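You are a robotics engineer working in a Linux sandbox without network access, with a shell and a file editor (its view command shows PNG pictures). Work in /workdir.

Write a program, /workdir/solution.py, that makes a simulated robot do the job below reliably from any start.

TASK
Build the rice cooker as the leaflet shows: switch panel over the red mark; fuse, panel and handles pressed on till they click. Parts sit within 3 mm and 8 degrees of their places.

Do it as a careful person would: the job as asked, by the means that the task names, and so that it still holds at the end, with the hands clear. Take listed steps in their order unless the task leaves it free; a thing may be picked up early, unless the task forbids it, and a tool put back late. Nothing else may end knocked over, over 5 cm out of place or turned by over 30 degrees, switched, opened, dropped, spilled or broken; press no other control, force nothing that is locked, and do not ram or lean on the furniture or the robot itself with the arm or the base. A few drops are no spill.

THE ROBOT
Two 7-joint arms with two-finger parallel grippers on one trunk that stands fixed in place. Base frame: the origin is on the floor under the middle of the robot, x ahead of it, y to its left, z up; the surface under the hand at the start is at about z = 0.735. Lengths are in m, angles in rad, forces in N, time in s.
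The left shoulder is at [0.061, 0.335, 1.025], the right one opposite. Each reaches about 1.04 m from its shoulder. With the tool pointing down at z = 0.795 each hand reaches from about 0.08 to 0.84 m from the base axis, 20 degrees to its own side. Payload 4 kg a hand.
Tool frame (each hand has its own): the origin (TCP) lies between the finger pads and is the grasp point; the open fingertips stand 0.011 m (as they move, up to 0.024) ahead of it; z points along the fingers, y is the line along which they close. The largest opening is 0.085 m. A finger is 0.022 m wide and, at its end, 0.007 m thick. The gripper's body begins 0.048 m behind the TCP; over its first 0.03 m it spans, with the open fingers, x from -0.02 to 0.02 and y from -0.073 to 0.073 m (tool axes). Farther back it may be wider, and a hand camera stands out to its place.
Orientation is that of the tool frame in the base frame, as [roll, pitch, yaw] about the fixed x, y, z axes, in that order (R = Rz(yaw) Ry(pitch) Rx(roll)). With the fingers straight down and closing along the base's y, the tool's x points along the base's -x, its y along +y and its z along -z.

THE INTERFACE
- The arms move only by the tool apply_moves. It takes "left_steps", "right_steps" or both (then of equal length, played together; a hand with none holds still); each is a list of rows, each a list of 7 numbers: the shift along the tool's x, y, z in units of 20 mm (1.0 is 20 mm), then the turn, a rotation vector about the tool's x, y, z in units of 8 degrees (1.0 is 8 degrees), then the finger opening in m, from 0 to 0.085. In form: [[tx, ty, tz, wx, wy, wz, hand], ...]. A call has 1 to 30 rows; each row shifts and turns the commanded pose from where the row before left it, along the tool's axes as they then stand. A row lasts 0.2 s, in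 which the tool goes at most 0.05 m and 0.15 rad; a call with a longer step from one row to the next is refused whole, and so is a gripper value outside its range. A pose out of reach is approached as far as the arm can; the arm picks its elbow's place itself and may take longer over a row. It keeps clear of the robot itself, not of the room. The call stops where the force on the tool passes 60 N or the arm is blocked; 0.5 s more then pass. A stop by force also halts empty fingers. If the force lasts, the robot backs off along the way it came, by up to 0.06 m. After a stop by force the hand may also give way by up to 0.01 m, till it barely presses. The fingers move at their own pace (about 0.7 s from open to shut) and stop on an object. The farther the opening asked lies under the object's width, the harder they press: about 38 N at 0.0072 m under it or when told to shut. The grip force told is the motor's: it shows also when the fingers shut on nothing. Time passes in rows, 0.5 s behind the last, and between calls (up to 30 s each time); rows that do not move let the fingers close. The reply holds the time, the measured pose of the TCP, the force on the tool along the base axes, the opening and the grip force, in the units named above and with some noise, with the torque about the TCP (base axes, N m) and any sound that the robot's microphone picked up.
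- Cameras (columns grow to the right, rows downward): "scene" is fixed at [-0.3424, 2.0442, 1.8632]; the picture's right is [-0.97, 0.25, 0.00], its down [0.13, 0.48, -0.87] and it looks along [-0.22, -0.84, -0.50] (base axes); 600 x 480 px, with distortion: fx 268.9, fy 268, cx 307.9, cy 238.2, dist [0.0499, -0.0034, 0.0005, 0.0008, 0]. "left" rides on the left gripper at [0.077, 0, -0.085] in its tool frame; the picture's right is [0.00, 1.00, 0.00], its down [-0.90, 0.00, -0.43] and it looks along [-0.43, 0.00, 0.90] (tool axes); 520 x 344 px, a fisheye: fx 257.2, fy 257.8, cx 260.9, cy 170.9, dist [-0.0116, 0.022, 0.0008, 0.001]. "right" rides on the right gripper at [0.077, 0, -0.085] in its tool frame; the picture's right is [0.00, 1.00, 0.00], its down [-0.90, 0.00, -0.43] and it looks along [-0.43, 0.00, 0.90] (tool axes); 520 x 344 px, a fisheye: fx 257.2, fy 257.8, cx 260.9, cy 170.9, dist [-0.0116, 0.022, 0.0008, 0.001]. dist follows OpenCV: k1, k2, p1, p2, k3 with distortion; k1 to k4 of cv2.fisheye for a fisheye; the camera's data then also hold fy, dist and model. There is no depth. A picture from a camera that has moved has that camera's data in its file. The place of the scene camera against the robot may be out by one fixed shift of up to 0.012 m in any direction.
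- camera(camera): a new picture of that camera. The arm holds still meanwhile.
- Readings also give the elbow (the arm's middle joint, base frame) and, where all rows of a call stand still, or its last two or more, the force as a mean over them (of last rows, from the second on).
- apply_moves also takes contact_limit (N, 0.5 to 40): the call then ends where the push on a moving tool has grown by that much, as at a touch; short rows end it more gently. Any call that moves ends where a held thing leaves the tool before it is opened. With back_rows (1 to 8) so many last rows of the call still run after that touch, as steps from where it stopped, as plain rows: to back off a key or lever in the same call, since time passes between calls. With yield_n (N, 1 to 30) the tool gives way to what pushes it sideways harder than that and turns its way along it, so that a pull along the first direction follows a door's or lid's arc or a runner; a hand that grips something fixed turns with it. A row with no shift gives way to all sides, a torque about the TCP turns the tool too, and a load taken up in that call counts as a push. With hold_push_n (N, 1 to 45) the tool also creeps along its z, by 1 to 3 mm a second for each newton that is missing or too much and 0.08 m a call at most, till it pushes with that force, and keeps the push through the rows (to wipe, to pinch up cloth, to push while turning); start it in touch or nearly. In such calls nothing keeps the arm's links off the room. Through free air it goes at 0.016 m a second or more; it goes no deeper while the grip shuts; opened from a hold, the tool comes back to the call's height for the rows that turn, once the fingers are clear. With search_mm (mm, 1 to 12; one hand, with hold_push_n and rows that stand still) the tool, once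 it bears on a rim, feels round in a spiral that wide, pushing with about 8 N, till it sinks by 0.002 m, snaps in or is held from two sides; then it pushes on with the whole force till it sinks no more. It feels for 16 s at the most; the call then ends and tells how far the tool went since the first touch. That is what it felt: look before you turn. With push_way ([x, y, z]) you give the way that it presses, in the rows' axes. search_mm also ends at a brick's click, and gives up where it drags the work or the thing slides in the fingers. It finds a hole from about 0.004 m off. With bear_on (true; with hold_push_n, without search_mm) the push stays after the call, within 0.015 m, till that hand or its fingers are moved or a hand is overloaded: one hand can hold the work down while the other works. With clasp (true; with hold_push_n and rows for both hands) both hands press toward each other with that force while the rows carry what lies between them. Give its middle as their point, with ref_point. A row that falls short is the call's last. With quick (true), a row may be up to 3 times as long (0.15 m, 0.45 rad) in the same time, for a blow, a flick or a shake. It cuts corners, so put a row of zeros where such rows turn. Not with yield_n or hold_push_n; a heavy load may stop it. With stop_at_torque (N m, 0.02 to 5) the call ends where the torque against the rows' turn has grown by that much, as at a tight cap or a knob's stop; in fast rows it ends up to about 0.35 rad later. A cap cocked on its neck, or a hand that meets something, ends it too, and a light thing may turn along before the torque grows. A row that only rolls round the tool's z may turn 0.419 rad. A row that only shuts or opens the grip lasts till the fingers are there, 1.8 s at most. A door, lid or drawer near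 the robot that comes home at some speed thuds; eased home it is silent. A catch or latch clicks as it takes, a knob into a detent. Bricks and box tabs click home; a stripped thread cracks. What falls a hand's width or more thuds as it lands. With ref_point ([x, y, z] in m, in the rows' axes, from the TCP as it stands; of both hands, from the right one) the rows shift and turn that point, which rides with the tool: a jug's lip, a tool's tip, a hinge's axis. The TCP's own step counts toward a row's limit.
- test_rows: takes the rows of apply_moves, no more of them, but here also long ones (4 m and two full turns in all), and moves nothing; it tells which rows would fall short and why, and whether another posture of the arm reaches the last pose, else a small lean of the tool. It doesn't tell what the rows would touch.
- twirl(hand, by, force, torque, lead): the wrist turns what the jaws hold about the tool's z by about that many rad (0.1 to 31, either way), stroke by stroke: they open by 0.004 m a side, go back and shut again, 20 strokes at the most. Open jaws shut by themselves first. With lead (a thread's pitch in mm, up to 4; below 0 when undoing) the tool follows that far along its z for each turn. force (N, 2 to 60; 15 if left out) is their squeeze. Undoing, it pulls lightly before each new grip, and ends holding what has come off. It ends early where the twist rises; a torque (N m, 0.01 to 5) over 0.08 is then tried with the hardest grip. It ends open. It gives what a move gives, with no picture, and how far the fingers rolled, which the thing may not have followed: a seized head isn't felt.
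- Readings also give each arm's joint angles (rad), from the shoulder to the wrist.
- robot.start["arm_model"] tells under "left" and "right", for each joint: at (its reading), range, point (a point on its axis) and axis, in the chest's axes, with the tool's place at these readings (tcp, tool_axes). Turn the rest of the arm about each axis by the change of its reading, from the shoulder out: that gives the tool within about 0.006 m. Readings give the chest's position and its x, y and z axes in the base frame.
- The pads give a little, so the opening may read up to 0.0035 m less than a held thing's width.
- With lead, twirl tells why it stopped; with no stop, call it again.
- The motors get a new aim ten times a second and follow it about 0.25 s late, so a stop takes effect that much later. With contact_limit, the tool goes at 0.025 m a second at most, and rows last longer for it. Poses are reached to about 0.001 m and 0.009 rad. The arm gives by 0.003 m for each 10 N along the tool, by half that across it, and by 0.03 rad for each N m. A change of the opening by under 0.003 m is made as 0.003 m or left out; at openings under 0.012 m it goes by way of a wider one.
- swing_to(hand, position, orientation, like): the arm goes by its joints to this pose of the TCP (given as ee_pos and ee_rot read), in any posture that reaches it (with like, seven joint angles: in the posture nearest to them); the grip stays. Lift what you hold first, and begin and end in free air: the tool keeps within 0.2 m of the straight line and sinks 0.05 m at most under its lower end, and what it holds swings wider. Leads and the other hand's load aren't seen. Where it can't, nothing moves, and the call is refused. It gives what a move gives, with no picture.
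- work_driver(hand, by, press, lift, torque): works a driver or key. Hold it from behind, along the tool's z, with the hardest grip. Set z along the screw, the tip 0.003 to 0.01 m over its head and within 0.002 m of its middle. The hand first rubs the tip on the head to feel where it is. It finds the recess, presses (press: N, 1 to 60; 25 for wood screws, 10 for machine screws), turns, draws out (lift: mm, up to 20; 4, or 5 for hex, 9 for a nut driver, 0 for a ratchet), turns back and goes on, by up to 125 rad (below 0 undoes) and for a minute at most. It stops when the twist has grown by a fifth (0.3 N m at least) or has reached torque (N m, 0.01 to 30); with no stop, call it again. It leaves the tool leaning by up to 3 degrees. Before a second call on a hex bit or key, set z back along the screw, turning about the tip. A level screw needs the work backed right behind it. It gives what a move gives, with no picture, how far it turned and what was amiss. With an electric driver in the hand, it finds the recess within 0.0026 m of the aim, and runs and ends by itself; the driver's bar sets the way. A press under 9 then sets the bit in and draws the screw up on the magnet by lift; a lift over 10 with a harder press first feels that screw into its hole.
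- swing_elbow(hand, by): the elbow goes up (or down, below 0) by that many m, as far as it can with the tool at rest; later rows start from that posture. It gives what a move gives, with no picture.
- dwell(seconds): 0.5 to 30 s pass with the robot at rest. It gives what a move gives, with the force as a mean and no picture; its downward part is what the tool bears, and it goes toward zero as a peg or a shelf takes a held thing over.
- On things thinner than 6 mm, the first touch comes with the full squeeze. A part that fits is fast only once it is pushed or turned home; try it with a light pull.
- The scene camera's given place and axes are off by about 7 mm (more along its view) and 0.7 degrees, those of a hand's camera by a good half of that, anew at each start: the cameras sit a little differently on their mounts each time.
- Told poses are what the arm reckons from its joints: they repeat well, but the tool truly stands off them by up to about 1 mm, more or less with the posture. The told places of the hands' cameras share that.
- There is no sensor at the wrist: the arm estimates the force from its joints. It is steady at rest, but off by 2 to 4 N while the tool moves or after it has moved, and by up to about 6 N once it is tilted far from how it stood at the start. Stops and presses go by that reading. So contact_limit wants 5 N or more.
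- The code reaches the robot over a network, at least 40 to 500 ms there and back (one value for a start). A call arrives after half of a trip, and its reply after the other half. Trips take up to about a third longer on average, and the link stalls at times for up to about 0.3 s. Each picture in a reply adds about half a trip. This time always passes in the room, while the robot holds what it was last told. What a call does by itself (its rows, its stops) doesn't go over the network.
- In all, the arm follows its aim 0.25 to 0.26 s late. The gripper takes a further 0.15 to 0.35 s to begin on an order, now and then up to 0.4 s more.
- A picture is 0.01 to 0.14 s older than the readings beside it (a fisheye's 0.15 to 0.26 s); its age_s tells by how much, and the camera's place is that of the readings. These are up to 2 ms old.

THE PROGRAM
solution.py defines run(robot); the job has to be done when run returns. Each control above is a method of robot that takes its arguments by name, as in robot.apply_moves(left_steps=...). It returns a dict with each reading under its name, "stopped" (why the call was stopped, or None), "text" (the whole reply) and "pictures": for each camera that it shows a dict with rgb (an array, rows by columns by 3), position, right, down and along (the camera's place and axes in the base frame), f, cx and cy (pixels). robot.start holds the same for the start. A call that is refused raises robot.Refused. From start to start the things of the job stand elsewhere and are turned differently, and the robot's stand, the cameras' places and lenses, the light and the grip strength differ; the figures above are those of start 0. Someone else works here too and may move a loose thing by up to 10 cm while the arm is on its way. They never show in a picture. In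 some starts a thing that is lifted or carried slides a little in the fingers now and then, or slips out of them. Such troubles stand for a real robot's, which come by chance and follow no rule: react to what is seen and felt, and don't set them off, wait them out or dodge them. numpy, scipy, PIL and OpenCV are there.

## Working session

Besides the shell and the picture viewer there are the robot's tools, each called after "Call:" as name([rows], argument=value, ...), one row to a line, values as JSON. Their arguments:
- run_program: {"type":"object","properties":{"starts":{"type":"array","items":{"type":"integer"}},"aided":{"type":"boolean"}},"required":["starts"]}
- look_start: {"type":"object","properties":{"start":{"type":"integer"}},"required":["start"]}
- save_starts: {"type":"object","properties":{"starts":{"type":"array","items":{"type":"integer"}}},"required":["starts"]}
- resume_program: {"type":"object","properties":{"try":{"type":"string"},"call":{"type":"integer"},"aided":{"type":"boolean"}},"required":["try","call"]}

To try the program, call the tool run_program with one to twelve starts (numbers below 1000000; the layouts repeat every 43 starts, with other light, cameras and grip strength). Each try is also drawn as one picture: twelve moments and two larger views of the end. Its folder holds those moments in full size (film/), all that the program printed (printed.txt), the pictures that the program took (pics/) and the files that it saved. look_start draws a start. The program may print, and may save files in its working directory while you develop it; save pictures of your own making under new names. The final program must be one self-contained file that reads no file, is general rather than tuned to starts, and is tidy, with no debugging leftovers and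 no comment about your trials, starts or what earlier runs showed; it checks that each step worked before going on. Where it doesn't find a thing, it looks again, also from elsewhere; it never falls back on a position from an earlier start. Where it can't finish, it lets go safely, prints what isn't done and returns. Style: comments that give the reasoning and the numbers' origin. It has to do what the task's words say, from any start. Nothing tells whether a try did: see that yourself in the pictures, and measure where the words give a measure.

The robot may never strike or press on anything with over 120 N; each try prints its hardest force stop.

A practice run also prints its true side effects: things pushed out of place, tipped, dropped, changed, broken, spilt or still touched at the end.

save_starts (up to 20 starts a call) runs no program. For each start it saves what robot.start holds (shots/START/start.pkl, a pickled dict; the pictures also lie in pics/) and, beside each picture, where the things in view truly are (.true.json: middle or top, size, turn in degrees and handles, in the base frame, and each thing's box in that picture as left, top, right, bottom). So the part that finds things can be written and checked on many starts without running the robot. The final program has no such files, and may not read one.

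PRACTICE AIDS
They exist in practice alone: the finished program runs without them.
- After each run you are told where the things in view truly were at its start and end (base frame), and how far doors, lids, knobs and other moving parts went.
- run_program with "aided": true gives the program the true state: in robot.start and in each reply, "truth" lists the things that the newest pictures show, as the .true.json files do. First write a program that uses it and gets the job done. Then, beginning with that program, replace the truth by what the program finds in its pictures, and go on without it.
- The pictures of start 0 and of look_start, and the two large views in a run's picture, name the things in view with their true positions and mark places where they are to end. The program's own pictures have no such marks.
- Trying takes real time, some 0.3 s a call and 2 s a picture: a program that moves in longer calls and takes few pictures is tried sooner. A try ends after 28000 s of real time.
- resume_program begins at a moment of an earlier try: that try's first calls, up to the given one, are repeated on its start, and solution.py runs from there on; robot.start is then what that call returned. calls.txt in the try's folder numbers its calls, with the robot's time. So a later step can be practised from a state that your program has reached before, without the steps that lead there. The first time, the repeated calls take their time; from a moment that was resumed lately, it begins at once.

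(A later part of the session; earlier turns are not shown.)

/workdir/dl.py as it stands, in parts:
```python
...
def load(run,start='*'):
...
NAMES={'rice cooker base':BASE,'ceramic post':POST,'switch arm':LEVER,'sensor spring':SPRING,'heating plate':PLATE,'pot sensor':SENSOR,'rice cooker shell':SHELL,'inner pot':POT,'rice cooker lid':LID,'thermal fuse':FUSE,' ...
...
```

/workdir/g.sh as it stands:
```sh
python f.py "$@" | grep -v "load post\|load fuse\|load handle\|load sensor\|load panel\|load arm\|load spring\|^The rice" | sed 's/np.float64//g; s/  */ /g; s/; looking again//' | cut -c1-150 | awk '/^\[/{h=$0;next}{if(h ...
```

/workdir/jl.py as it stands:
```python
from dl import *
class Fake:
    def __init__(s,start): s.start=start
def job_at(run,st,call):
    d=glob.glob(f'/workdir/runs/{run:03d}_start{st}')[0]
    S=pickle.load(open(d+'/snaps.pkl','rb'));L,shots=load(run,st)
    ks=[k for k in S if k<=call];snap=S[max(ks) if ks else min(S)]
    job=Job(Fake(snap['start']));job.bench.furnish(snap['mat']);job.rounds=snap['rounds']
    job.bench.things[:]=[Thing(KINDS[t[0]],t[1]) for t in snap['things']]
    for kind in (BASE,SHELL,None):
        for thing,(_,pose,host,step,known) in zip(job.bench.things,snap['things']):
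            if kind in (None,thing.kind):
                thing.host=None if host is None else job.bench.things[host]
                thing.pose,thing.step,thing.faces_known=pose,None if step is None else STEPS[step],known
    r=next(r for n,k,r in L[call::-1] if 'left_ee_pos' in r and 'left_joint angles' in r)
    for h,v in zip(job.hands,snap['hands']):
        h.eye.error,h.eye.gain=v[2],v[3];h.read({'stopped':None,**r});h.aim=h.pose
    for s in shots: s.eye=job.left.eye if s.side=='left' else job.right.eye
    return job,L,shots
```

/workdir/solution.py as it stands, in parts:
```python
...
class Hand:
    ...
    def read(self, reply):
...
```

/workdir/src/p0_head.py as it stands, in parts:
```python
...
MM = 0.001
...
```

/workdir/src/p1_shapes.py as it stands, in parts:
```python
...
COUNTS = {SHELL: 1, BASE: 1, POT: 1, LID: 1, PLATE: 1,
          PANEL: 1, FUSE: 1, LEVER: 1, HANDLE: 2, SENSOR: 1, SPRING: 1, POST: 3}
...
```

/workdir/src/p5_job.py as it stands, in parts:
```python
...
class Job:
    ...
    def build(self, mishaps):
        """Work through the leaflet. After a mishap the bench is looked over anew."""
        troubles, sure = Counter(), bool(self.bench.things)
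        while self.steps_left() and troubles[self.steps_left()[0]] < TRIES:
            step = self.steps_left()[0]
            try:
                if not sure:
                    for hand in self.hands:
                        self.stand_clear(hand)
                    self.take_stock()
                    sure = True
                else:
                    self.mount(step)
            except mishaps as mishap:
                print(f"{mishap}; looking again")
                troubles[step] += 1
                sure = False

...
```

```bash
cd /workdir; sh g.sh 32 | head -120; grep -c trial runs/032_*/dev.txt; grep -h "shove" runs/032_*/dev.txt | sort | uniq -c
```

```text
===== 032_start175
[72] t=151 ceramic post SEAT right w15 [ 333. -258. 746.] h45 l14 -> [ 580. -114. 743.] h39 l14
 lower 7.8 True
 slide 0
 trial [0. 0.]
[161] t=289 thermal fuse SEAT right w12 [421. -5. 743.] h30 l0 -> [ 624. -120. 743.] h84 l0
 [176] apply_moves stopped in row 17 (right hand): the held thing left the tool; the commanded pose is now the measured one {'open': (0.0852, 0.0023)}
the thermal fuse has slipped out of the fingers
 search thermal fuse [(0.95, 495, -47, 743, 0), (0.68, 495, -49, 748, 90), (0.61, 497, -47, 741, 90), (0.57, 619, -120, 751, 0)]
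 found thermal fuse 0.95 [495. -47. 743.] [0. 0. 1.]
[206] t=370 thermal fuse SEAT right w12 [496. -47. 743.] h97 l0 -> [ 624. -120. 743.] h84 l0
 lower 5.3 True
 slide 1
 trial [0. 0.]
[389] t=670 shell SEAT left w5 [694. 157. 785.] h8 l0 -> [607. -80. 751.] h-6 l0
 lower 3.6 True
 centre shell [ 0.3 -1.1] [ 0.6 -0.2] [ 0.5 -0.6]
[424] t=730 side handle SEAT right w46 [ 548. -218. 743.] h81 l0 -> [ 596. -175. 821.] h85 l0
 centre shell [-0.5 -1.4] [ 0.1 -0.4] [-0.2 -0.9]
[464] t=791 side handle SEAT right w46 [ 732. -180. 743.] h-162 l7 -> [615. 15. 821.] h-95 l7
 centre shell [-0.1 -1.1] [ 0.1 -0.2] [-0. -0.7]
[506] t=857 switch panel SEAT right w46 [ 659. -199. 763.] h92 l14 -> [515. -71. 759.] h-6 l14
the lid is not where it was
 still lid [ 0.1 693. ]
 search lid [(0.88, 467, -303, 756, 0)]
 found lid 0.88 [ 467. -303. 756.] [0. 0. 1.]
 centre shell [-0.1 -1.1] [-0. -0.3] [-0.1 -0.7]
[542] t=923 switch panel SEAT right w46 [ 658. -202. 763.] h91 l14 -> [515. -71. 759.] h-6 l14
 centre shell [ 0.6 -0.2] [0.7 0.9] [0.7 0.3]
 shove right 0
 centre shell [ 0.3 -0.5] [0.2 0.5] [0.2 0. ]
[617] t=1051 inner pot SEAT right w8 [ 711. -358. 780.] h-135 l25 -> [606. -81. 780.] h-141 l25
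 [631] load pot 0.82/189 d[ 0.3 -4.8 4.1] r[ 4. -0. 0.] | t-e [0.1 1.6 0.4] tilt 4
 [645] seat pot 0.92/223 d[-2.6 3.6 0. ] r[0. 0. 0.] | t-e [ 0.7 -1.7 -0.7] tilt 0
 centre inner pot [ 2.1 -1.7] [ 2. -1.7] [ 2. -1.7]
 shove right 0
 centre inner pot [ 0.7 -0.8] [ 0.8 -0.7] [ 0.8 -0.8]
 shove right 0
 centre inner pot [-0.8 0.6] [-0.6 0.1] [-0.7 0.4]
 shove right 0
 centre inner pot [-0.4 0.3] [-0.4 0.1] [-0.4 0.2]
[721] t=1223 lid SEAT right w30 [ 467. -303. 756.] h-90 l0 -> [606. -80. 856.] h-96 l0
 centre lid [-0.9 0.6] [-0.4 -0.1] [-0.7 0.3]
===== 032_start180
[22] t=46 ceramic post SEAT right w15 [625. 24. 746.] h90 l7 -> [709. -89. 743.] h80 l7
 lower 8.4 True
 slide 0
 lower 7.7 True
 lower 7.6 True
 lower 7.8 True
 trial [0. 0.9]
[94] t=183 ceramic post SEAT right w15 [ 702. -248. 746.] h120 l0 -> [ 650. -130. 743.] h111 l0
 faces False z agree -1.0 y agree 1.0
[159] t=275 thermal fuse down right w26 [429. -23. 741.] h110 l45 -> [430. -25. 735.] h120 l45
 [166] loose fuse 0.61/72 d[ 0.2 -1.5 0. ] r[0. 0. 5.4] | t-e [0.6 0.8 0. ] tilt 90
[334] t=550 shell SEAT left w5 [760. 130. 785.] h-135 l0 -> [668. -92. 751.] h-129 l0
 centre shell [-0.6 -1.3] [-0.7 0.6] [-0.7 -0.4]
[369] t=608 side handle SEAT right w46 [ 425. -140. 743.] h-143 l0 -> [ 678. -187. 821.] h-84 l0
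 centre shell [-1. -2.4] [-0.7 -0.7] [-0.9 -1.6]
[410] t=672 side handle SEAT left w46 [590. 185. 743.] h-179 l7 -> [658. 3. 821.] h96 l7
 centre shell [-0.9 -0.8] [-1.1 1. ] [-1. 0.1]
[452] t=751 inner pot down right w8 [ 740. -359. 780.] h-135 l25 -> [410. 55. 735.] h-135 l25
 [462] load pot 0.74/195 d[-0.6 -3.1 3.5] r[2.8 0.2 0. ] | t-e [-0.1 0.2 -1. ] tilt 3
[474] t=786 switch panel down right w46 [ 769. -222. 743.] h51 l35 -> [ 690. -365. 735.] h120 l55
 [489] apply_moves stopped in row 18 (right hand): the held thing left the tool; the commanded pose is now the measured one {'open': (0.0852, 0.0348)}
the switch panel has slipped out of the fingers
 search switch panel [(0.82, 776, -350, 743, 90), (0.39, 757, -357, 763, 0), (0.36, 577, -104, 787, 0), (0.29, 759, -362, 758, 90)]
 found switch panel 0.82 [ 776. -350. 743.] [0. 1. 0.]
 centre shell [-0.7 -0.5] [-1.3 0.8] [-1. 0.2]
 faces False z agree 1.0 y agree 1.0
 faces False z agree 1.0 y agree 1.0
[592] t=988 switch panel SEAT left w46 [590. 115. 763.] h150 l7 -> [ 578. -103. 759.] h6 l7
 centre shell [-1.4 -0.8] [-1.6 0.8] [-1.5 -0. ]
 shove right 0
 centre shell [ 0.5 -0.8] [0.5 0.6] [ 0.5 -0.1]
[669] t=1120 inner pot SEAT right w8 [411. 55. 780.] h-90 l25 -> [668. -94. 780.] h-99 l25
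 [697] seat pot 0.76/215 d[-3.8 0.8 0. ] r[0. 0. 0.] | t-e [ 1.4 -0.9 -0.7] tilt 0
 centre inner pot [ 3.1 -0.2] [3. 0.2] [ 3.1 -0. ]
 shove right 0
 [726] host pot 0.89/270 d[3.5 0.3 0. ] r[ 0. 0. -0.] | t-e [-0.4 -0.4 -0.7] tilt 0
 centre inner pot [-0.4 -0.1] [-0.5 0. ] [-0.4 -0. ]
[731] t=1227 lid SEAT right w30 [ 465. -278. 756.] h-90 l0 -> [668. -92. 856.] h-84 l0
 centre lid [-0.3 1.3] [-0.1 0.1] [-0.2 0.7]
===== 032_start184
[132] t=249 thermal fuse down right w26 [411. 5. 741.] h-72 l55 -> [410. 5. 735.] h-60 l35
 [155] loose fuse 0.80/60 d[0.2 0.1 0. ] r[0. 0. 4.4] | t-e [ 0.8 -0.1 0. ] tilt 0
[156] t=289 thermal fuse SEAT right w12 [410. 5. 743.] h-146 l0 -> [ 554. -181. 743.] h-179 l0
 [163] loose fuse 0.99/72 d[ 0.2 -0.7 0. ] r[ 0. 0. -6.3] | t-e [0.6 0.6 0. ] tilt 0
[207] t=380 sensor spring SEAT right w16 [705. -75. 741.] h-105 l7 -> [ 592. -159. 751.] h-105 l7
 [215] loose spring 0.00/36 d[-20. -20. 0.] r[0. 0. 0.] | t-e [86.7 25.4 0. ] tilt 0
the sensor spring is not where it was
 search sensor spring [(0.73, 769, -69, 741, 0), (0.43, 769, -70, 743, 90), (0.17, 477, -400, 743, 90), (0.16, 477, -359, 743, 90)]
 found sensor spring 0.73 [769. -69. 741.] [0. 0. 1.]
[339] t=589 shell SEAT left w5 [749. 89. 785.] h-79 l0 -> [ 591. -158. 751.] h-164 l0
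 [351] load shell 0.94/301 d[-0.3 -0. 2.6] r[ 0.3 -0. 0. ] | t-e [ 0.5 0.5 -2.3] tilt 1
 centre shell [-0.4 -1.5] [-0.3 -0.4] [-0.4 -0.9]
[374] t=650 side handle SEAT left w46 [457. -97. 743.] h-83 l7 -> [ 497. -159. 821.] h1 l7
 centre shell [-1.3 -0.4] [-1.6 0.8] [-1.5 0.2]
[420] t=752 side handle SEAT right w46 [550. 4. 743.] h-14 l0 -> [ 688. -159. 821.] h0 l0
 centre shell [0.2 0.2] [0.4 1.2] [0.3 0.7]
[514] t=912 switch panel SEAT left w46 [410. -15. 763.] h-150 l7 -> [590. -68. 759.] h-89 l7
 centre shell [-0.2 0.8] [-0.3 1.8] [-0.3 1.3]
 shove right 0
 centre shell [-0.2 -1. ] [ 0.2 -0.1] [-0. -0.5]
[588] t=1030 inner pot SEAT right w8 [ 764. -409. 780.] h-135 l25 -> [ 592. -159. 780.] h-134 l25
 centre inner pot [-0.3 0.7] [-0. -0.4] [-0.1 0.2]
[626] t=1100 lid SEAT right w30 [ 585. -443. 756.] h-90 l0 -> [ 591. -159. 856.] h-89 l0
 centre lid [1.3 0.6] [ 1.1 -0.8] [ 1.2 -0.1]
 shove right 0
 [680] host lid 0.92/145 d[ 3. -0.6 0. ] r[ 0. 0. -0.] | t-e [-0.1 -0.1 0. ] tilt 0
 centre lid [-1. 1.1] [-1.4 -0.4] [-1.2 0.4]
 shove right 0
 [700] host lid 0.94/145 d[-2.5 0.6 0. ] r[ 0. 0. -0.] | t-e [0.1 0.1 0. ] tilt 0
 centre lid [0.8 0.5] [ 0.6 -0.8] [ 0.7 -0.1]
===== 032_start185
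[156] t=273 thermal fuse down left w26 [411. 115. 741.] h-164 l40 -> [410. 115. 735.] h-120 l50
 [164] loose fuse 1.00/60 d[0.1 0.2 0. ] r[ 0. -0. 4.1] | t-e [-0.9 -0.3 0. ] tilt 90
[181] t=312 thermal fuse SEAT right w12 [410. 115. 743.] h150 l0 -> [ 675. -143. 743.] h90 l0
 lower 5.4 True
 slide 1
runs/032_start175/dev.txt:2
runs/032_start180/dev.txt:1
runs/032_start184/dev.txt:0
runs/032_start185/dev.txt:2
runs/032_start186/dev.txt:2
runs/032_start187/dev.txt:0
runs/032_start188/dev.txt:2
runs/032_start189/dev.txt:1
runs/032_start190/dev.txt:1
runs/032_start191/dev.txt:1
runs/032_start215/dev.txt:0
runs/032_start216/dev.txt:1
     35   shove right 0Traceback (most recent call last):
  File "/workdir/f.py", line 27, in <module>
    print(l[:230])
    ~~~~~^^^^^^^^^
BrokenPipeError: [Errno 32] Broken pipe
```

```bash
cd /workdir && grep -H "looking again" runs/032_*/dev.txt | sed 's/runs.032_start//; s/.dev.txt//; s/; looking again//'; for f in runs/032_*/dev.txt; do awk -v f=${f:14:3} '/SEAT/{s=$3" "$4" "$5" "$6" "$7} /load /{l=$0} / host /{h=$0} /lower .* True/{split($0,a," "); if (a[2]>4.2 && s!=ls){ls=s; sub(/.*t-e/,"",l); sub(/.*t-e/,"",h); print f,s,a[2],"load",l,"host",h}} /trial/{print "    ",$0}' $f; done | cut -c1-150
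```

```text
175:the thermal fuse has slipped out of the fingers
175:the lid is not where it was
180:the switch panel has slipped out of the fingers
184:the sensor spring is not where it was
185:the thermal fuse does not click
185:the switch panel has slipped out of the fingers
187:the lid is not where it was
188:the fingers did not close on the sensor spring
189:the thermal fuse is not where it was
190:the ceramic post is not where it was
190:the lid has slipped out of the fingers
191:the fingers did not close on the sensor spring
191:the pot sensor has slipped out of the fingers
175 ceramic post SEAT right w15 7.8 load  [-0.3  0.  -0.5] tilt 0 host  [-0.7 -0.5  0. ] tilt 0
       trial [0. 0.]
175 thermal fuse SEAT right w12 5.3 load  [0.7 0.1 0.3] tilt 0 host  [-0.5 -0.5  0. ] tilt 0
       trial [0. 0.]
180 ceramic post SEAT right w15 8.4 load  [-0.2 -0.  -0.1] tilt 0 host  [-0.5 -0.5  0. ] tilt 0
       trial [0.  0.9]
185 thermal fuse SEAT right w12 5.4 load  [ 0.8 -0.3 -0.2] tilt 0 host  [-0.6 -0.6  0. ] tilt 0
       trial [-0.9  0. ]
185 switch panel SEAT left w46 9.4 load  [-0.1 -0.1 -1.7] tilt 1 host  [-0.5 -0.1  0. ] tilt 0
       trial [0. 0.]
186 thermal fuse SEAT right w12 4.7 load  [-0.1 -0.7 -0.8] tilt 0 host  [ 0.2 -0.2  0. ] tilt 0
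       trial [0. 0.]
186 side handle SEAT right w46 7.1 load  [ 0.1  0.4 -1. ] tilt 0 host  [0.9 0.6 0. ] tilt 0
       trial [-0.9  0. ]
188 thermal fuse SEAT right w12 5.6 load  [0.  0.5 0.2] tilt 0 host  [-0.8  0.2  0. ] tilt 0
       trial [0.  0.9]
188 switch panel SEAT right w46 10.1 load  [ 0.3 -0.4 -1.1] tilt 0 host  [-1.1 -0.4 -0. ] tilt 0
       trial [0. 0.]
189 switch panel SEAT left w46 10.8 load  [0.2 0.5 0.1] tilt 1 host  [-0.4  0.6  0. ] tilt 0
       trial [-0.9  0. ]
190 switch panel SEAT left w46 10.1 load  [-0.4 -0.8 -0.7] tilt 0 host  [ 0.3 -0.5  0. ] tilt 0
       trial [0. 0.]
191 thermal fuse SEAT right w12 5.2 load  [ 0.3  0.3 -0. ] tilt 0 host  [0.  0.9 0. ] tilt 0
       trial [0. 0.]
191 side handle SEAT right w46 5.0 load  [-0.5 -0.1  1.3] tilt 93 host  [ 0.3  0.3 -0.2] tilt 0
216 switch panel SEAT right w46 9.6 load  [-0.8 -0.1 -0.9] tilt 0 host  [-0.  -0.5  0. ] tilt 0
       trial [0.  0.9]
```

```bash
cd /workdir && grep -n -B32 -A22 "does not click" runs/032_start185/dev.txt | grep -v "check\|still" | cut -c1-150; echo; grep -B12 -A14 "side handle SEAT" runs/032_start191/dev.txt | grep -v "check\|still" | cut -c1-150 | head -70
```

```text
47-  [138] loose fuse 1.00/55 d[ 1.2 -0.8  0. ] r[-0.   0.  -1.2] | t-e [-0.1  0.2  0. ] tilt 90
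48-  [143] load fuse 0.96/49 d[-0. -0. -0.] r[ 0.  0. -0.] | t-e [-0.5  0.1 -0.2] tilt 90
49-  [148] load fuse 0.98/49 d[ 0.  -0.1  0. ] r[ 0. -0.  0.] | t-e [-1.2  0.7  0.2] tilt 90
50-  lower 1.0 False
51-  [155] loose fuse 0.82/55 d[0.8 0.1 0. ] r[ 0.   0.  -1.8] | t-e [-0.8 -0.1  0. ] tilt 90
52-[156] t=273 thermal fuse down left w26 [411. 115. 741.] h-164 l40 -> [410. 115. 735.] h-120 l50
54-  [164] loose fuse 1.00/60 d[0.1 0.2 0. ] r[ 0.  -0.   4.1] | t-e [-0.9 -0.3  0. ] tilt 90
55-  [169] load fuse 0.95/60 d[ 0. -0.  0.] r[ 0.  -0.   0.1] | t-e [-1.   0.5  0.4] tilt 90
56-  [173] load fuse 0.93/60 d[-0.  -0.1 -0. ] r[0.  0.  0.1] | t-e [-0.1  0.2  0.6] tilt 2
57-  lower 1.3 False
58-  [180] loose fuse 0.97/60 d[-0.2  0.3  0. ] r[0.  0.  0.4] | t-e [0.2 0.7 0. ] tilt 0
59-[181] t=312 thermal fuse SEAT right w12 [410. 115. 743.] h150 l0 -> [ 675. -143.  743.] h90 l0
61-  [189] loose fuse 1.00/53 d[-0.2  0.4  0. ] r[0.  0.  1.6] | t-e [0.3 0.2 0. ] tilt 0
62-  [194] load fuse 1.00/45 d[-0.  -0.1 -0. ] r[-0.   0.   0.2] | t-e [0.2 0.3 0.4] tilt 0
63-  [199] load fuse 0.93/45 d[ 0.  -0.2  0. ] r[0.  0.  0.1] | t-e [ 0.8 -0.3 -0.2] tilt 0
64-  [199] host base 0.88/188 d[ 0. -0.  0.] r[0.  0.  0.2] | t-e [-0.6 -0.6  0. ] tilt 0
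65-  lower 5.4 True
66-  [205] load fuse 0.93/45 d[-0.  -0.2 -0. ] r[-0.   0.   0.2] | t-e [-0.1  0.   0.5] tilt 0
67-  [205] host base 0.90/186 d[-0.   0.1  0. ] r[0.  0.  0.1] | t-e [-0.6 -0.6  0. ] tilt 0
68-  slide 1
69-  lower 5.5 True
70-  lower 5.2 True
71-  trial [-0.9  0. ]
72-  push 14 False
73-  push 18 False
74-  push 22 False
75-  push 27 False
76-  push 32 False
77-  push 38 False
78:the thermal fuse does not click; looking again
91-[246] t=425 thermal fuse SEAT right w12 [412. 116. 743.] h151 l0 -> [ 675. -142.  743.] h90 l0
93-  [254] loose fuse 1.00/53 d[-0.9 -0.4  0. ] r[0.  0.  2.1] | t-e [ 0.6 -0.2  0. ] tilt 0
94-  [259] load fuse 1.00/45 d[ 0.  -0.1 -0. ] r[ 0. -0.  0.] | t-e [ 0.2  0.5 -0.1] tilt 0
95-  [264] load fuse 1.00/45 d[-0.  -0.1 -0. ] r[-0.  0.  0.] | t-e [0.3 0.2 0.3] tilt 0
96-  [264] host base 0.88/187 d[ 0.5 -0.2  0. ] r[0.  0.  0.4] | t-e [-1.  -0.8  0. ] tilt 0
97-  lower 2.2 False
98-  push 14 False
99-  push 18 False
100-    [270] apply_moves  {'heard': 'snap'}

    [464] apply_moves  {'head pan, tilt': [-0.175, 0.876]}
    [465] apply_moves  {'head pan, tilt': [-0.175, 0.876]}
  [466] host shell 0.67/269 d[0.5 0.7 0. ] r[ 0.   0.  -0.1] | t-e [-0.7 -0.4  0. ] tilt 0
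  [466] host plate 0.99/176 d[-0.1 -0.4  0. ] r[0. 0. 0.] | t-e [-0.1  0.1 -0.2] tilt 0
    [467] apply_moves  {'head pan, tilt': [-0.175, 0.876]}
    [469] apply_moves  {'head pan, tilt': [-0.175, 0.876]}
    [470] apply_moves  {'head pan, tilt': [-0.175, 0.876]}
  [471] host shell 0.76/312 d[-0.7 -1.1  0. ] r[0.  0.  0.1] | t-e [0.  0.7 0. ] tilt 0
  [471] host plate 0.96/185 d[-0.7 -0.6  0. ] r[ 0.  0. -0.] | t-e [ 0.5  0.7 -0.2] tilt 0
  centre shell [-0.6 -1.1] [-0.6 -0.6] [-0.6 -0.8]
    [472] swing_elbow  {'head pan, tilt': [-0.175, 0.876]}
[472] t=796 side handle SEAT right w46 [468. -85. 743.] h-178 l0 -> [ 598. -114.  821.] h-174 l0
    [473] apply_moves  {'head pan, tilt': [-0.175, 0.876]}
    [475] apply_moves  {'head pan, tilt': [-0.175, 0.876]}
    [476] apply_moves  {'head pan, tilt': [-0.175, 0.876]}
  [477] host shell 0.77/147 d[0.9 1.3 0. ] r[0.  0.  0.1] | t-e [-0.8 -0.6  0. ] tilt 0
    [478] apply_moves  {'head pan, tilt': [-0.175, 0.876]}
    [480] apply_moves  {'head pan, tilt': [-0.175, 0.876]}
    [481] apply_moves  {'head pan, tilt': [-0.175, 0.876]}
    [482] apply_moves  {'head pan, tilt': [-0.175, 0.876]}
  [483] loose handle 0.99/84 d[-0.6 -0.1  0. ] r[0. 0. 0.] | t-e [0.  0.  0.5] tilt 0
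    [484] apply_moves  {'head pan, tilt': [-0.175, 0.876]}
    [485] apply_moves  {'head pan, tilt': [-0.175, 0.876]}
    [486] apply_moves  {'head pan, tilt': [-0.175, 0.876]}
--
    [505] apply_moves  {'head pan, tilt': [-0.175, 0.876]}
    [506] apply_moves  {'head pan, tilt': [-0.175, 0.876]}
  [507] host shell 0.78/289 d[1.  0.5 0. ] r[ 0.   0.  -0.1] | t-e [-0.8 -0.7  0. ] tilt 0
  [507] host plate 0.98/180 d[1.7 1.1 0. ] r[ 0.   0.  -0.2] | t-e [-0.1 -0.4 -0.2] tilt 0
    [508] apply_moves  {'head pan, tilt': [-0.175, 0.876]}
    [510] apply_moves  {'head pan, tilt': [-0.175, 0.876]}
    [511] apply_moves  {'head pan, tilt': [-0.175, 0.876]}
  [512] host shell 0.77/359 d[-0.4 -1.3  0. ] r[ 0.   0.  -0.2] | t-e [-0.5  0.5  0. ] tilt 0
  [512] host plate 0.95/185 d[-0.6 -0.6  0. ] r[ 0.   0.  -0.1] | t-e [ 0.5  0.2 -0.2] tilt 0
  centre shell [-0.7 -0.9] [-0.9 -0.2] [-0.8 -0.6]
[512] t=859 side handle SEAT right w46 [487.  61. 743.] h150 l14 -> [788. -93. 821.] h-174 l14
    [513] apply_moves  {'head pan, tilt': [-0.175, 0.876]}
    [515] apply_moves  {'head pan, tilt': [-0.175, 0.876]}
    [516] apply_moves  {'head pan, tilt': [-0.175, 0.876]}
  [517] host shell 0.87/113 d[-0.5  0.7  0. ] r[0.  0.  0.1] | t-e [ 0.1 -0.1  0. ] tilt 0
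    [518] apply_moves  {'head pan, tilt': [-0.175, 0.876]}
    [519] apply_moves  {'head pan, tilt': [-0.175, 0.876]}
    [521] apply_moves  {'head pan, tilt': [-0.175, 0.876]}
    [522] apply_moves  {'head pan, tilt': [-0.175, 0.876]}
    [523] apply_moves  {'head pan, tilt': [-0.175, 0.876]}
  [524] loose handle 0.86/84 d[-0.8  1.   0. ] r[ 0.   0.  -0.6] | t-e [ 0.2 -1.   0.5] tilt 0
    [525] apply_moves  {'head pan, tilt': [-0.175, 0.876]}
    [526] apply_moves  {'head pan, tilt': [-0.175, 0.876]}
```

```bash
cd /workdir && grep -l "head pan" runs/0*/dev.txt; python - <<'E'
import pickle
L=pickle.load(open('/workdir/runs/032_start191/log.pkl','rb'))
print(L[0][2].keys(), L[0][2]['pictures'].keys())
i=next(i for i,(n,k,r) in enumerate(L) if 'head pan, tilt' in r);print(i,L[i][0],L[i][2]['text'][:1500])
E
grep -v "head pan" runs/032_start191/dev.txt | grep -B14 -A12 "looking again" | grep -v "check\|still" | cut -c1-150
```

```text
runs/032_start191/dev.txt
dict_keys(['stopped', 'text', 'time_s', 'left_ee_pos', 'left_ee_rot', 'left_ft_force', 'left_torque', 'left_opening', 'left_grip_force', 'left_joint angles', 'left_elbow', 'right_ee_pos', 'right_ee_rot', 'right_ft_force', 'right_torque', 'right_opening', 'right_grip_force', 'right_joint angles', 'right_elbow', 'chest position', 'chest axes', 'head pan, tilt', 'truth', 'pictures', 'arm_model']) dict_keys(['scene', 'right', 'left'])
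0 start time_s: 0.0
left_ee_pos: [0.5213, 0.1526, 0.9988]
left_ee_rot: [3.141, 0.0, -3.142]
left_ft_force: [0.0, 0.0, 0.0]
left_torque: [0.0, 0.0, 0.0]
left_opening: 0.0851
left_grip_force: 0.0
left_joint angles: [0.068, 0.529, -0.494, 1.372, 0.251, 1.304, 2.571]
left_elbow: [0.2689, 0.3221, 1.39]
right_ee_pos: [0.502, -0.3758, 0.9962]
right_ee_rot: [3.141, 0.0, 3.142]
right_ft_force: [0.0, 0.0, 0.0]
right_torque: [0.0, 0.0, 0.0]
right_opening: 0.0851
right_grip_force: 0.1
right_joint angles: [0.489, 0.454, 0.888, 1.592, -0.365, 1.271, -2.681]
right_elbow: [0.23, -0.2481, 1.4009]
chest position: [-0.0001, 0.0001, 1.0248]
chest axes: [[1.0, 0.0, 0.0], [0.0, 1.0, 0.0], [0.0, 0.0, 1.0]]
head pan, tilt: [-0.175, 0.876]
  push 18 False
  push 22 True
[181] t=322 switch arm SEAT right w9 [ 543. -328.  739.] h-172 l0 -> [ 692. -103.  743.] h-84 l0
  [188] loose arm 0.86/87 d[-0.  -0.2  0. ] r[0.  0.  0.1] | t-e [0.4 0.  0. ] tilt 0
  [193] load arm 0.85/34 d[ 0.  -0.1 -0. ] r[ 0.   0.  -0.3] | t-e [ 0.7 -0.2  0.5] tilt 0
  [198] load arm 0.68/34 d[-0. -0.  0.] r[-0.  -0.  -0.1] | t-e [0.4 0.5 0.4] tilt 0
  [198] host base 0.85/235 d[ 0.3 -0.2  0. ] r[0.  0.  0.1] | t-e [-0.2  1.   0. ] tilt 0
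  lower 0.8 False
  [205] host base 0.91/465 d[0.  0.2 0. ] r[ 0.  0. -0.] | t-e [-0.2  0.8  0. ] tilt 0
  [205] seat arm 0.89/79 d[ 0.5 -0.3  0. ] r[0.  0.  0.2] | t-e [0.6 0.3 0. ] tilt 0
[206] t=363 sensor spring SEAT right w16 [ 570. -149.  741.] h-90 l0 -> [ 692. -103.  751.] h-84 l0
  [213] loose spring 0.82/49 d[-0.3 -0.8  0. ] r[0. 0. 0.] | t-e [0.5 0.8 0. ] tilt 0
the fingers did not close on the sensor spring; looking again
  search sensor spring [(0.84, 556, -100, 741, 0), (0.46, 556, -101, 743, 90), (0.17, 427, -243, 743, 90), (0.15, 428, -295, 743, 90)]
  found sensor spring 0.84 [ 556. -100.  741.] [0. 0. 1.]
--
  [281] load plate 0.94/123 d[ 0.4 -0.2  0.1] r[-0.4  0.3  0.2] | t-e [-0.1 -0.3 -1. ] tilt 1
  [281] host base 0.84/119 d[-0.1  0.4  0. ] r[0.  0.  0.3] | t-e [-0.2  0.2  0. ] tilt 0
  lower 0.7 False
  [288] host base 0.70/229 d[-0.1  0.   0. ] r[ 0.   0.  -0.1] | t-e [-0.1  0.1  0. ] tilt 0
  [288] seat plate 0.77/172 d[-0.1 -1.   0. ] r[ 0.   0.  -0.3] | t-e [-0.   0.2 -0.2] tilt 0
  [296] loose sensor 0.79/84 d[0.2 0.7 0. ] r[0. 0. 0.] | t-e [ 0.3 -1.   0. ] tilt 0
    mark [0. 0. 0.] [0. 0. 1.] 11.6 1.03
    mark [0. 0. 1.] [0. 0. 1.] 11.6 1.03
  faces True z agree 1.0 y agree 1.0
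[296] t=506 pot sensor SEAT right w25 [526. -54. 743.] h150 l0 -> [ 692. -102.  768.] h157 l0
  [303] loose sensor 0.93/84 d[ 0.1 -0.6  0. ] r[0. 0. 0.] | t-e [ 0.2 -0.3  0. ] tilt 0
  [308] load sensor 0.74/84 d[ 0.  -0.1  0. ] r[-0.  0.  0.] | t-e [0.2 0.1 0.4] tilt 0
the pot sensor has slipped out of the fingers; looking again
  search pot sensor [(0.8, 526, -100, 743, 0), (0.73, 691, -103, 771, 0), (0.44, 526, -101, 747, 90), (0.3, 727, -69, 786, 90)]
  found pot sensor 0.80 [ 526. -100.  743.] [0. 0. 1.]
  [337] loose sensor 0.65/84 d[1.  0.5 0. ] r[0. 0. 0.] | t-e [-0.5 -1.   0. ] tilt 180
    mark [0. 0. 0.] [0. 0. 1.] 11.9 0.01
```

```bash
cd /workdir && cat > build.py <<'E'
import sys
parts=sys.argv[1:]
text=''.join(open(f'/workdir/src/{p}.py').read() for p in parts)
if 'dev' not in parts:
    text=''.join(l for l in text.splitlines(True) if not l.rstrip().endswith('#dev'))
open('/workdir/solution.py','w').write(text)
E
echo 'cd /workdir && python build.py p0_head p1_shapes p2_vision p2b_find p3_arm p4_plan p5_job && python -m py_compile solution.py' > final.sh; sh final.sh; wc solution.py; awk 'length>110{print FILENAME":"FNR": "length}' solution.py | wc -l;  for f in src/p*.py; do grep -v '#dev$' $f | awk -v f=$f 'length>108{print length": "$0}'; done; python -m pyflakes solution.py 2>&1 | head; python -m pycodestyle --version
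```

```text
  2066  13826 107323 solution.py
26
110: SENSOR = Kind("pot sensor", [SENSOR_TUBE], [SENSOR_TUBE.edges(), circle(3.8, 16, polarity=-1)], "pale", ROUND,
111:           *[Box((SIDE_BLADE * s - 2.2, SIDE_BLADE * s + 2.2), (-10, 10), (SIDE_LEDGE, 78.6)) for s in (-1, 1)]]
120: LAMPS = Mark(-Y, patch((-12, -10, 10, 12), [-8], (46, 48)), patch((-19, -2, 2, 19), [-8], (46, 48)), GREEN, 0.4, 8 * MM)
111: SLOT = Mark(-Z, patch((-19, -17, 17, 19), (-1, 1), [0]), patch((-7, -3, 3, 7), (-1, 1), [0]), RED, 0.3, 8 * MM)
111:         return self.centre + self.focal * local[..., :2] * (angle * self._stretch(angle) / off_axis)[..., None]
110:                 pixels = shot.project(carry(part.pose, edges[:, :3]) + (steps[members, :3] @ axes.T)[:, None])
110:         field = np.dstack([cv2.transform(part, np.ones((1, 3))) for part in (dx * dx - dy * dy, 2 * dx * dy)])
109:     shot = Shot({**own[0].picture, "rgb": np.mean([shot.rgb for shot in own], axis=0)}, eye, np.eye(4), None)
111:         turned, score = thing.pose @ nudged(np.eye(4), np.r_[0, 0, 0, np.pi * axis], np.eye(3), kind.middle), 0
109:         return np.min([STRETCH - length, length - FOLDED, 0.15 * (bend - 0.3), 0.15 * (1.85 - bend)], axis=0)
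110:         self.angles, self.opening, self.stopped = own("joint angles"), float(own("opening")), reply["stopped"]
110:         idle = [Thing(IDLE_HAND, frame(self.home(other)[:3, 3])) for other in self.hands if other is not hand]
121:                 least = min(least, (thing.distance(points[near]) - radii[near]).min() * (6 if thing.kind is WALL else 1))
118:             if self.follow(hand, angles, [*map(hand.chain.drawn_in, glide(start, goal, laps))], spare, berth) is None:
113:     for y, lean in itertools.product((pinch.direction, -pinch.direction), (0, 7, -7, 14, -14, 21, -21, 28, -28)):
109:         gap = self.bench.gap(hand, [raised(pose, h * MM) for h in (6, 14, 24, 34, 45, 60, 80)], balls, thing)
119:             costs = ((0.2 * swings + extra)[:, None] + self.strain(hand, puts, hover) + self.strain(hand, picks, HOVER)
113:             queue += [(costs[goal, grip], False, side, goal, grip) for goal, grip in np.argwhere(costs < np.inf)]
111:                 cost += pick_crowding(hand, grip) + self.crowding(hand, thing, put, width + thing.kind.release)
109:                 cost += sum(self.blindness(thing, pose, options[grip]) for pose in (thing.pose, goals[goal]))
121:                 if angles is not None and self.bench.way(hand, raised(put, hover), angles, self.bench.home(hand), width):
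113:         far = np.max([np.linalg.norm(places - hand.chain.shoulder, axis=1) for hand in self.bench.hands], axis=0)
115:             if room[index] > 12 * MM and all(np.linalg.norm(places[index, :2] - spot) > 70 * MM for spot in spots):
118:         goals = [resting(thing.kind, *spot, heading, rest) for spot in self.free_spots(thing) for heading in headings]
116:         return self.moves(thing, goals, extra=0.7 * (np.arange(len(goals)) // len(headings))) if goals else iter(())
112:             return next(self.moves(thing, [seat for seat in seats if up_of(seat) == up_of(start)], hover), None)
111:         loose = [other for other in self.bench.besides(thing) if other.host is None and other.kind is not BASE]
114: GRID = sorted((0.9 * MM * np.array([x, y]) for x in range(-3, 4) for y in range(-2, 3) if x * x + 2 * y * y < 10),
113:             fit = refit(thing, shots, others, HOST_DOUBT, {0: shifts, 1: shifts, 5: np.arange(-18, 19, 3) * DEG})
109:                 yield from candidates(kind, 2, corners, other.pose[2, 3] + FLOORS[other.kind], shots, others)
109:                           and has_colour(thing, shots, others) and not only_look_alike(thing, shots, others))
110:             if (thing.host is None and np.linalg.norm(thing.middle - shot.place) < 0.25 + 2 * thing.kind.reach
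111:                     and shot.shows(points, self.around(thing)).mean() > (0.4 if thing.kind in LARGE else 0.9)):
112:                  for bearing in range(0, 360, 20) for slope in (0.85, 1.4) for distance in (115, 145, 180, 230)]
121:                         and Shot(hand.shot.picture, hand.eye, tool, OPEN).shows(points, self.around(thing)).mean() > 0.95
113:         return fit.share > (CONVINCING if thing.kind is SPRING else CERTAIN) and off < SEATED and twist < 5 * DEG
110:         if step.kind is PANEL:      # it comes down 3 mm from the wall: if swung, its foot would catch the rim
118:                 move = next(self.planner.set_downs(thing, levelled(thing.pose)), None) or self.planner.clearing(thing)
111:         thing = min(loose, key=lambda thing: np.linalg.norm(thing.middle - carry(host.pose, step.seat[:3, 3])))
110:         if step.host is SHELL and step.kind is not LID and apart(thing.pose, host.pose @ step.seat)[0] > NEAR:
python3.13: No module named pyflakes
python3.13: No module named pycodestyle
```

```bash
cd /workdir && cat > t77.py <<'E'
from jl import *
# jumps of things that no hand held
from collections import Counter
C=Counter()
for d in sorted(glob.glob('runs/02[2-7]_*')+glob.glob('runs/03[12]_*')):
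    try: L=pickle.load(open(d+'/log.pkl','rb'))
    except Exception: continue
    txt=open(d+'/dev.txt').read()
    last={};held=set()
    for i,(n,k,r) in enumerate(L):
        if 'left_ee_pos' in r:
            for h in ('left','right'):
                if r[h+'_grip_force']>10:
                    for nm,t in last.items():
                        if np.linalg.norm(np.subtract(t['centre'],r[h+'_ee_pos']))<.12: held.add(nm)
        for t in r.get('truth') or []:
            nm=t['name']
            if nm in NAMES and COUNTS[NAMES[nm]]==1:
                if nm in last and nm not in held:
                    dd=np.subtract(t['centre'],last[nm]['centre'])
                    if np.linalg.norm(dd)>.025 and abs(dd[2])<.002: print(d[5:],i,nm,np.round(dd/MM),t['yaw']-last[nm]['yaw']);C[nm]+=1
                last[nm]=t
print(C)
E
python t77.py | tail -50
```

```text
024_start86 46 rice cooker lid [-40.  27.   0.] -1.0
032_start175 377 rice cooker lid [-43.  39.   0.] -3.0
032_start175 378 rice cooker lid [-19.  17.   0.] -2.0
032_start187 294 rice cooker lid [-12.  76.   0.] 2.0
Counter({'rice cooker lid': 4})
```

```bash
cd /workdir && sed -i 's/<.12: held.add(nm)/<(.11 if NAMES[nm] in (SHELL,POT) else .075 if NAMES[nm] in (PLATE,LEVER) else .04): held.add(nm)/; s/                last\[nm\]=t/                last[nm]=t;held.discard(nm) if t["foot_top_z"][0]<.737 and not any(L[j][2].get(h+"_grip_force",0)>10 for j in (i-1,i) for h in ("left","right")) else 0/' t77.py && python t77.py | tail -50
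```

```text
023_start45 215 sensor spring [37. 59.  0.] -2.0
024_start86 46 rice cooker lid [-40.  27.   0.] -1.0
024_start92 402 switch panel [ 62. -13.   0.] -9.0
024_start95 226 switch arm [-75. -49.   0.] 32.0
024_start97 231 switch arm [-15. -47.   0.] -10.0
025_start89 110 thermal fuse [35. 82.  0.] 2.0
026_start133 153 thermal fuse [-13. -44.   0.] 0.0
026_start136 213 heating plate [-60.   2.   0.] -323.0
027_start138 113 thermal fuse [-78.  58.   0.] 0.0
027_start139 215 sensor spring [  6. -68.   0.] 5.0
027_start141 277 pot sensor [-2. 93.  0.] 6.0
027_start147 137 thermal fuse [64.  6.  0.] 0.0
027_start172 288 pot sensor [-56. -58.   0.] 0.0
031_start174 133 thermal fuse [-4. 48.  0.] 0.0
031_start174 134 thermal fuse [-3. 30.  0.] 1.0
032_start175 377 rice cooker lid [-43.  39.   0.] -3.0
032_start175 378 rice cooker lid [-19.  17.   0.] -2.0
032_start184 214 sensor spring [62.  5.  0.] 5.0
032_start187 294 rice cooker lid [-12.  76.   0.] 2.0
032_start188 232 sensor spring [ 51. -14.   0.] -4.0
032_start189 109 thermal fuse [-8. 48.  0.] -2.0
032_start189 110 thermal fuse [-8. 44.  0.] 0.0
032_start191 214 sensor spring [-14.  49.   0.] -13.0
Counter({'thermal fuse': 8, 'sensor spring': 5, 'rice cooker lid': 4, 'switch arm': 2, 'pot sensor': 2, 'switch panel': 1, 'heating plate': 1})
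```

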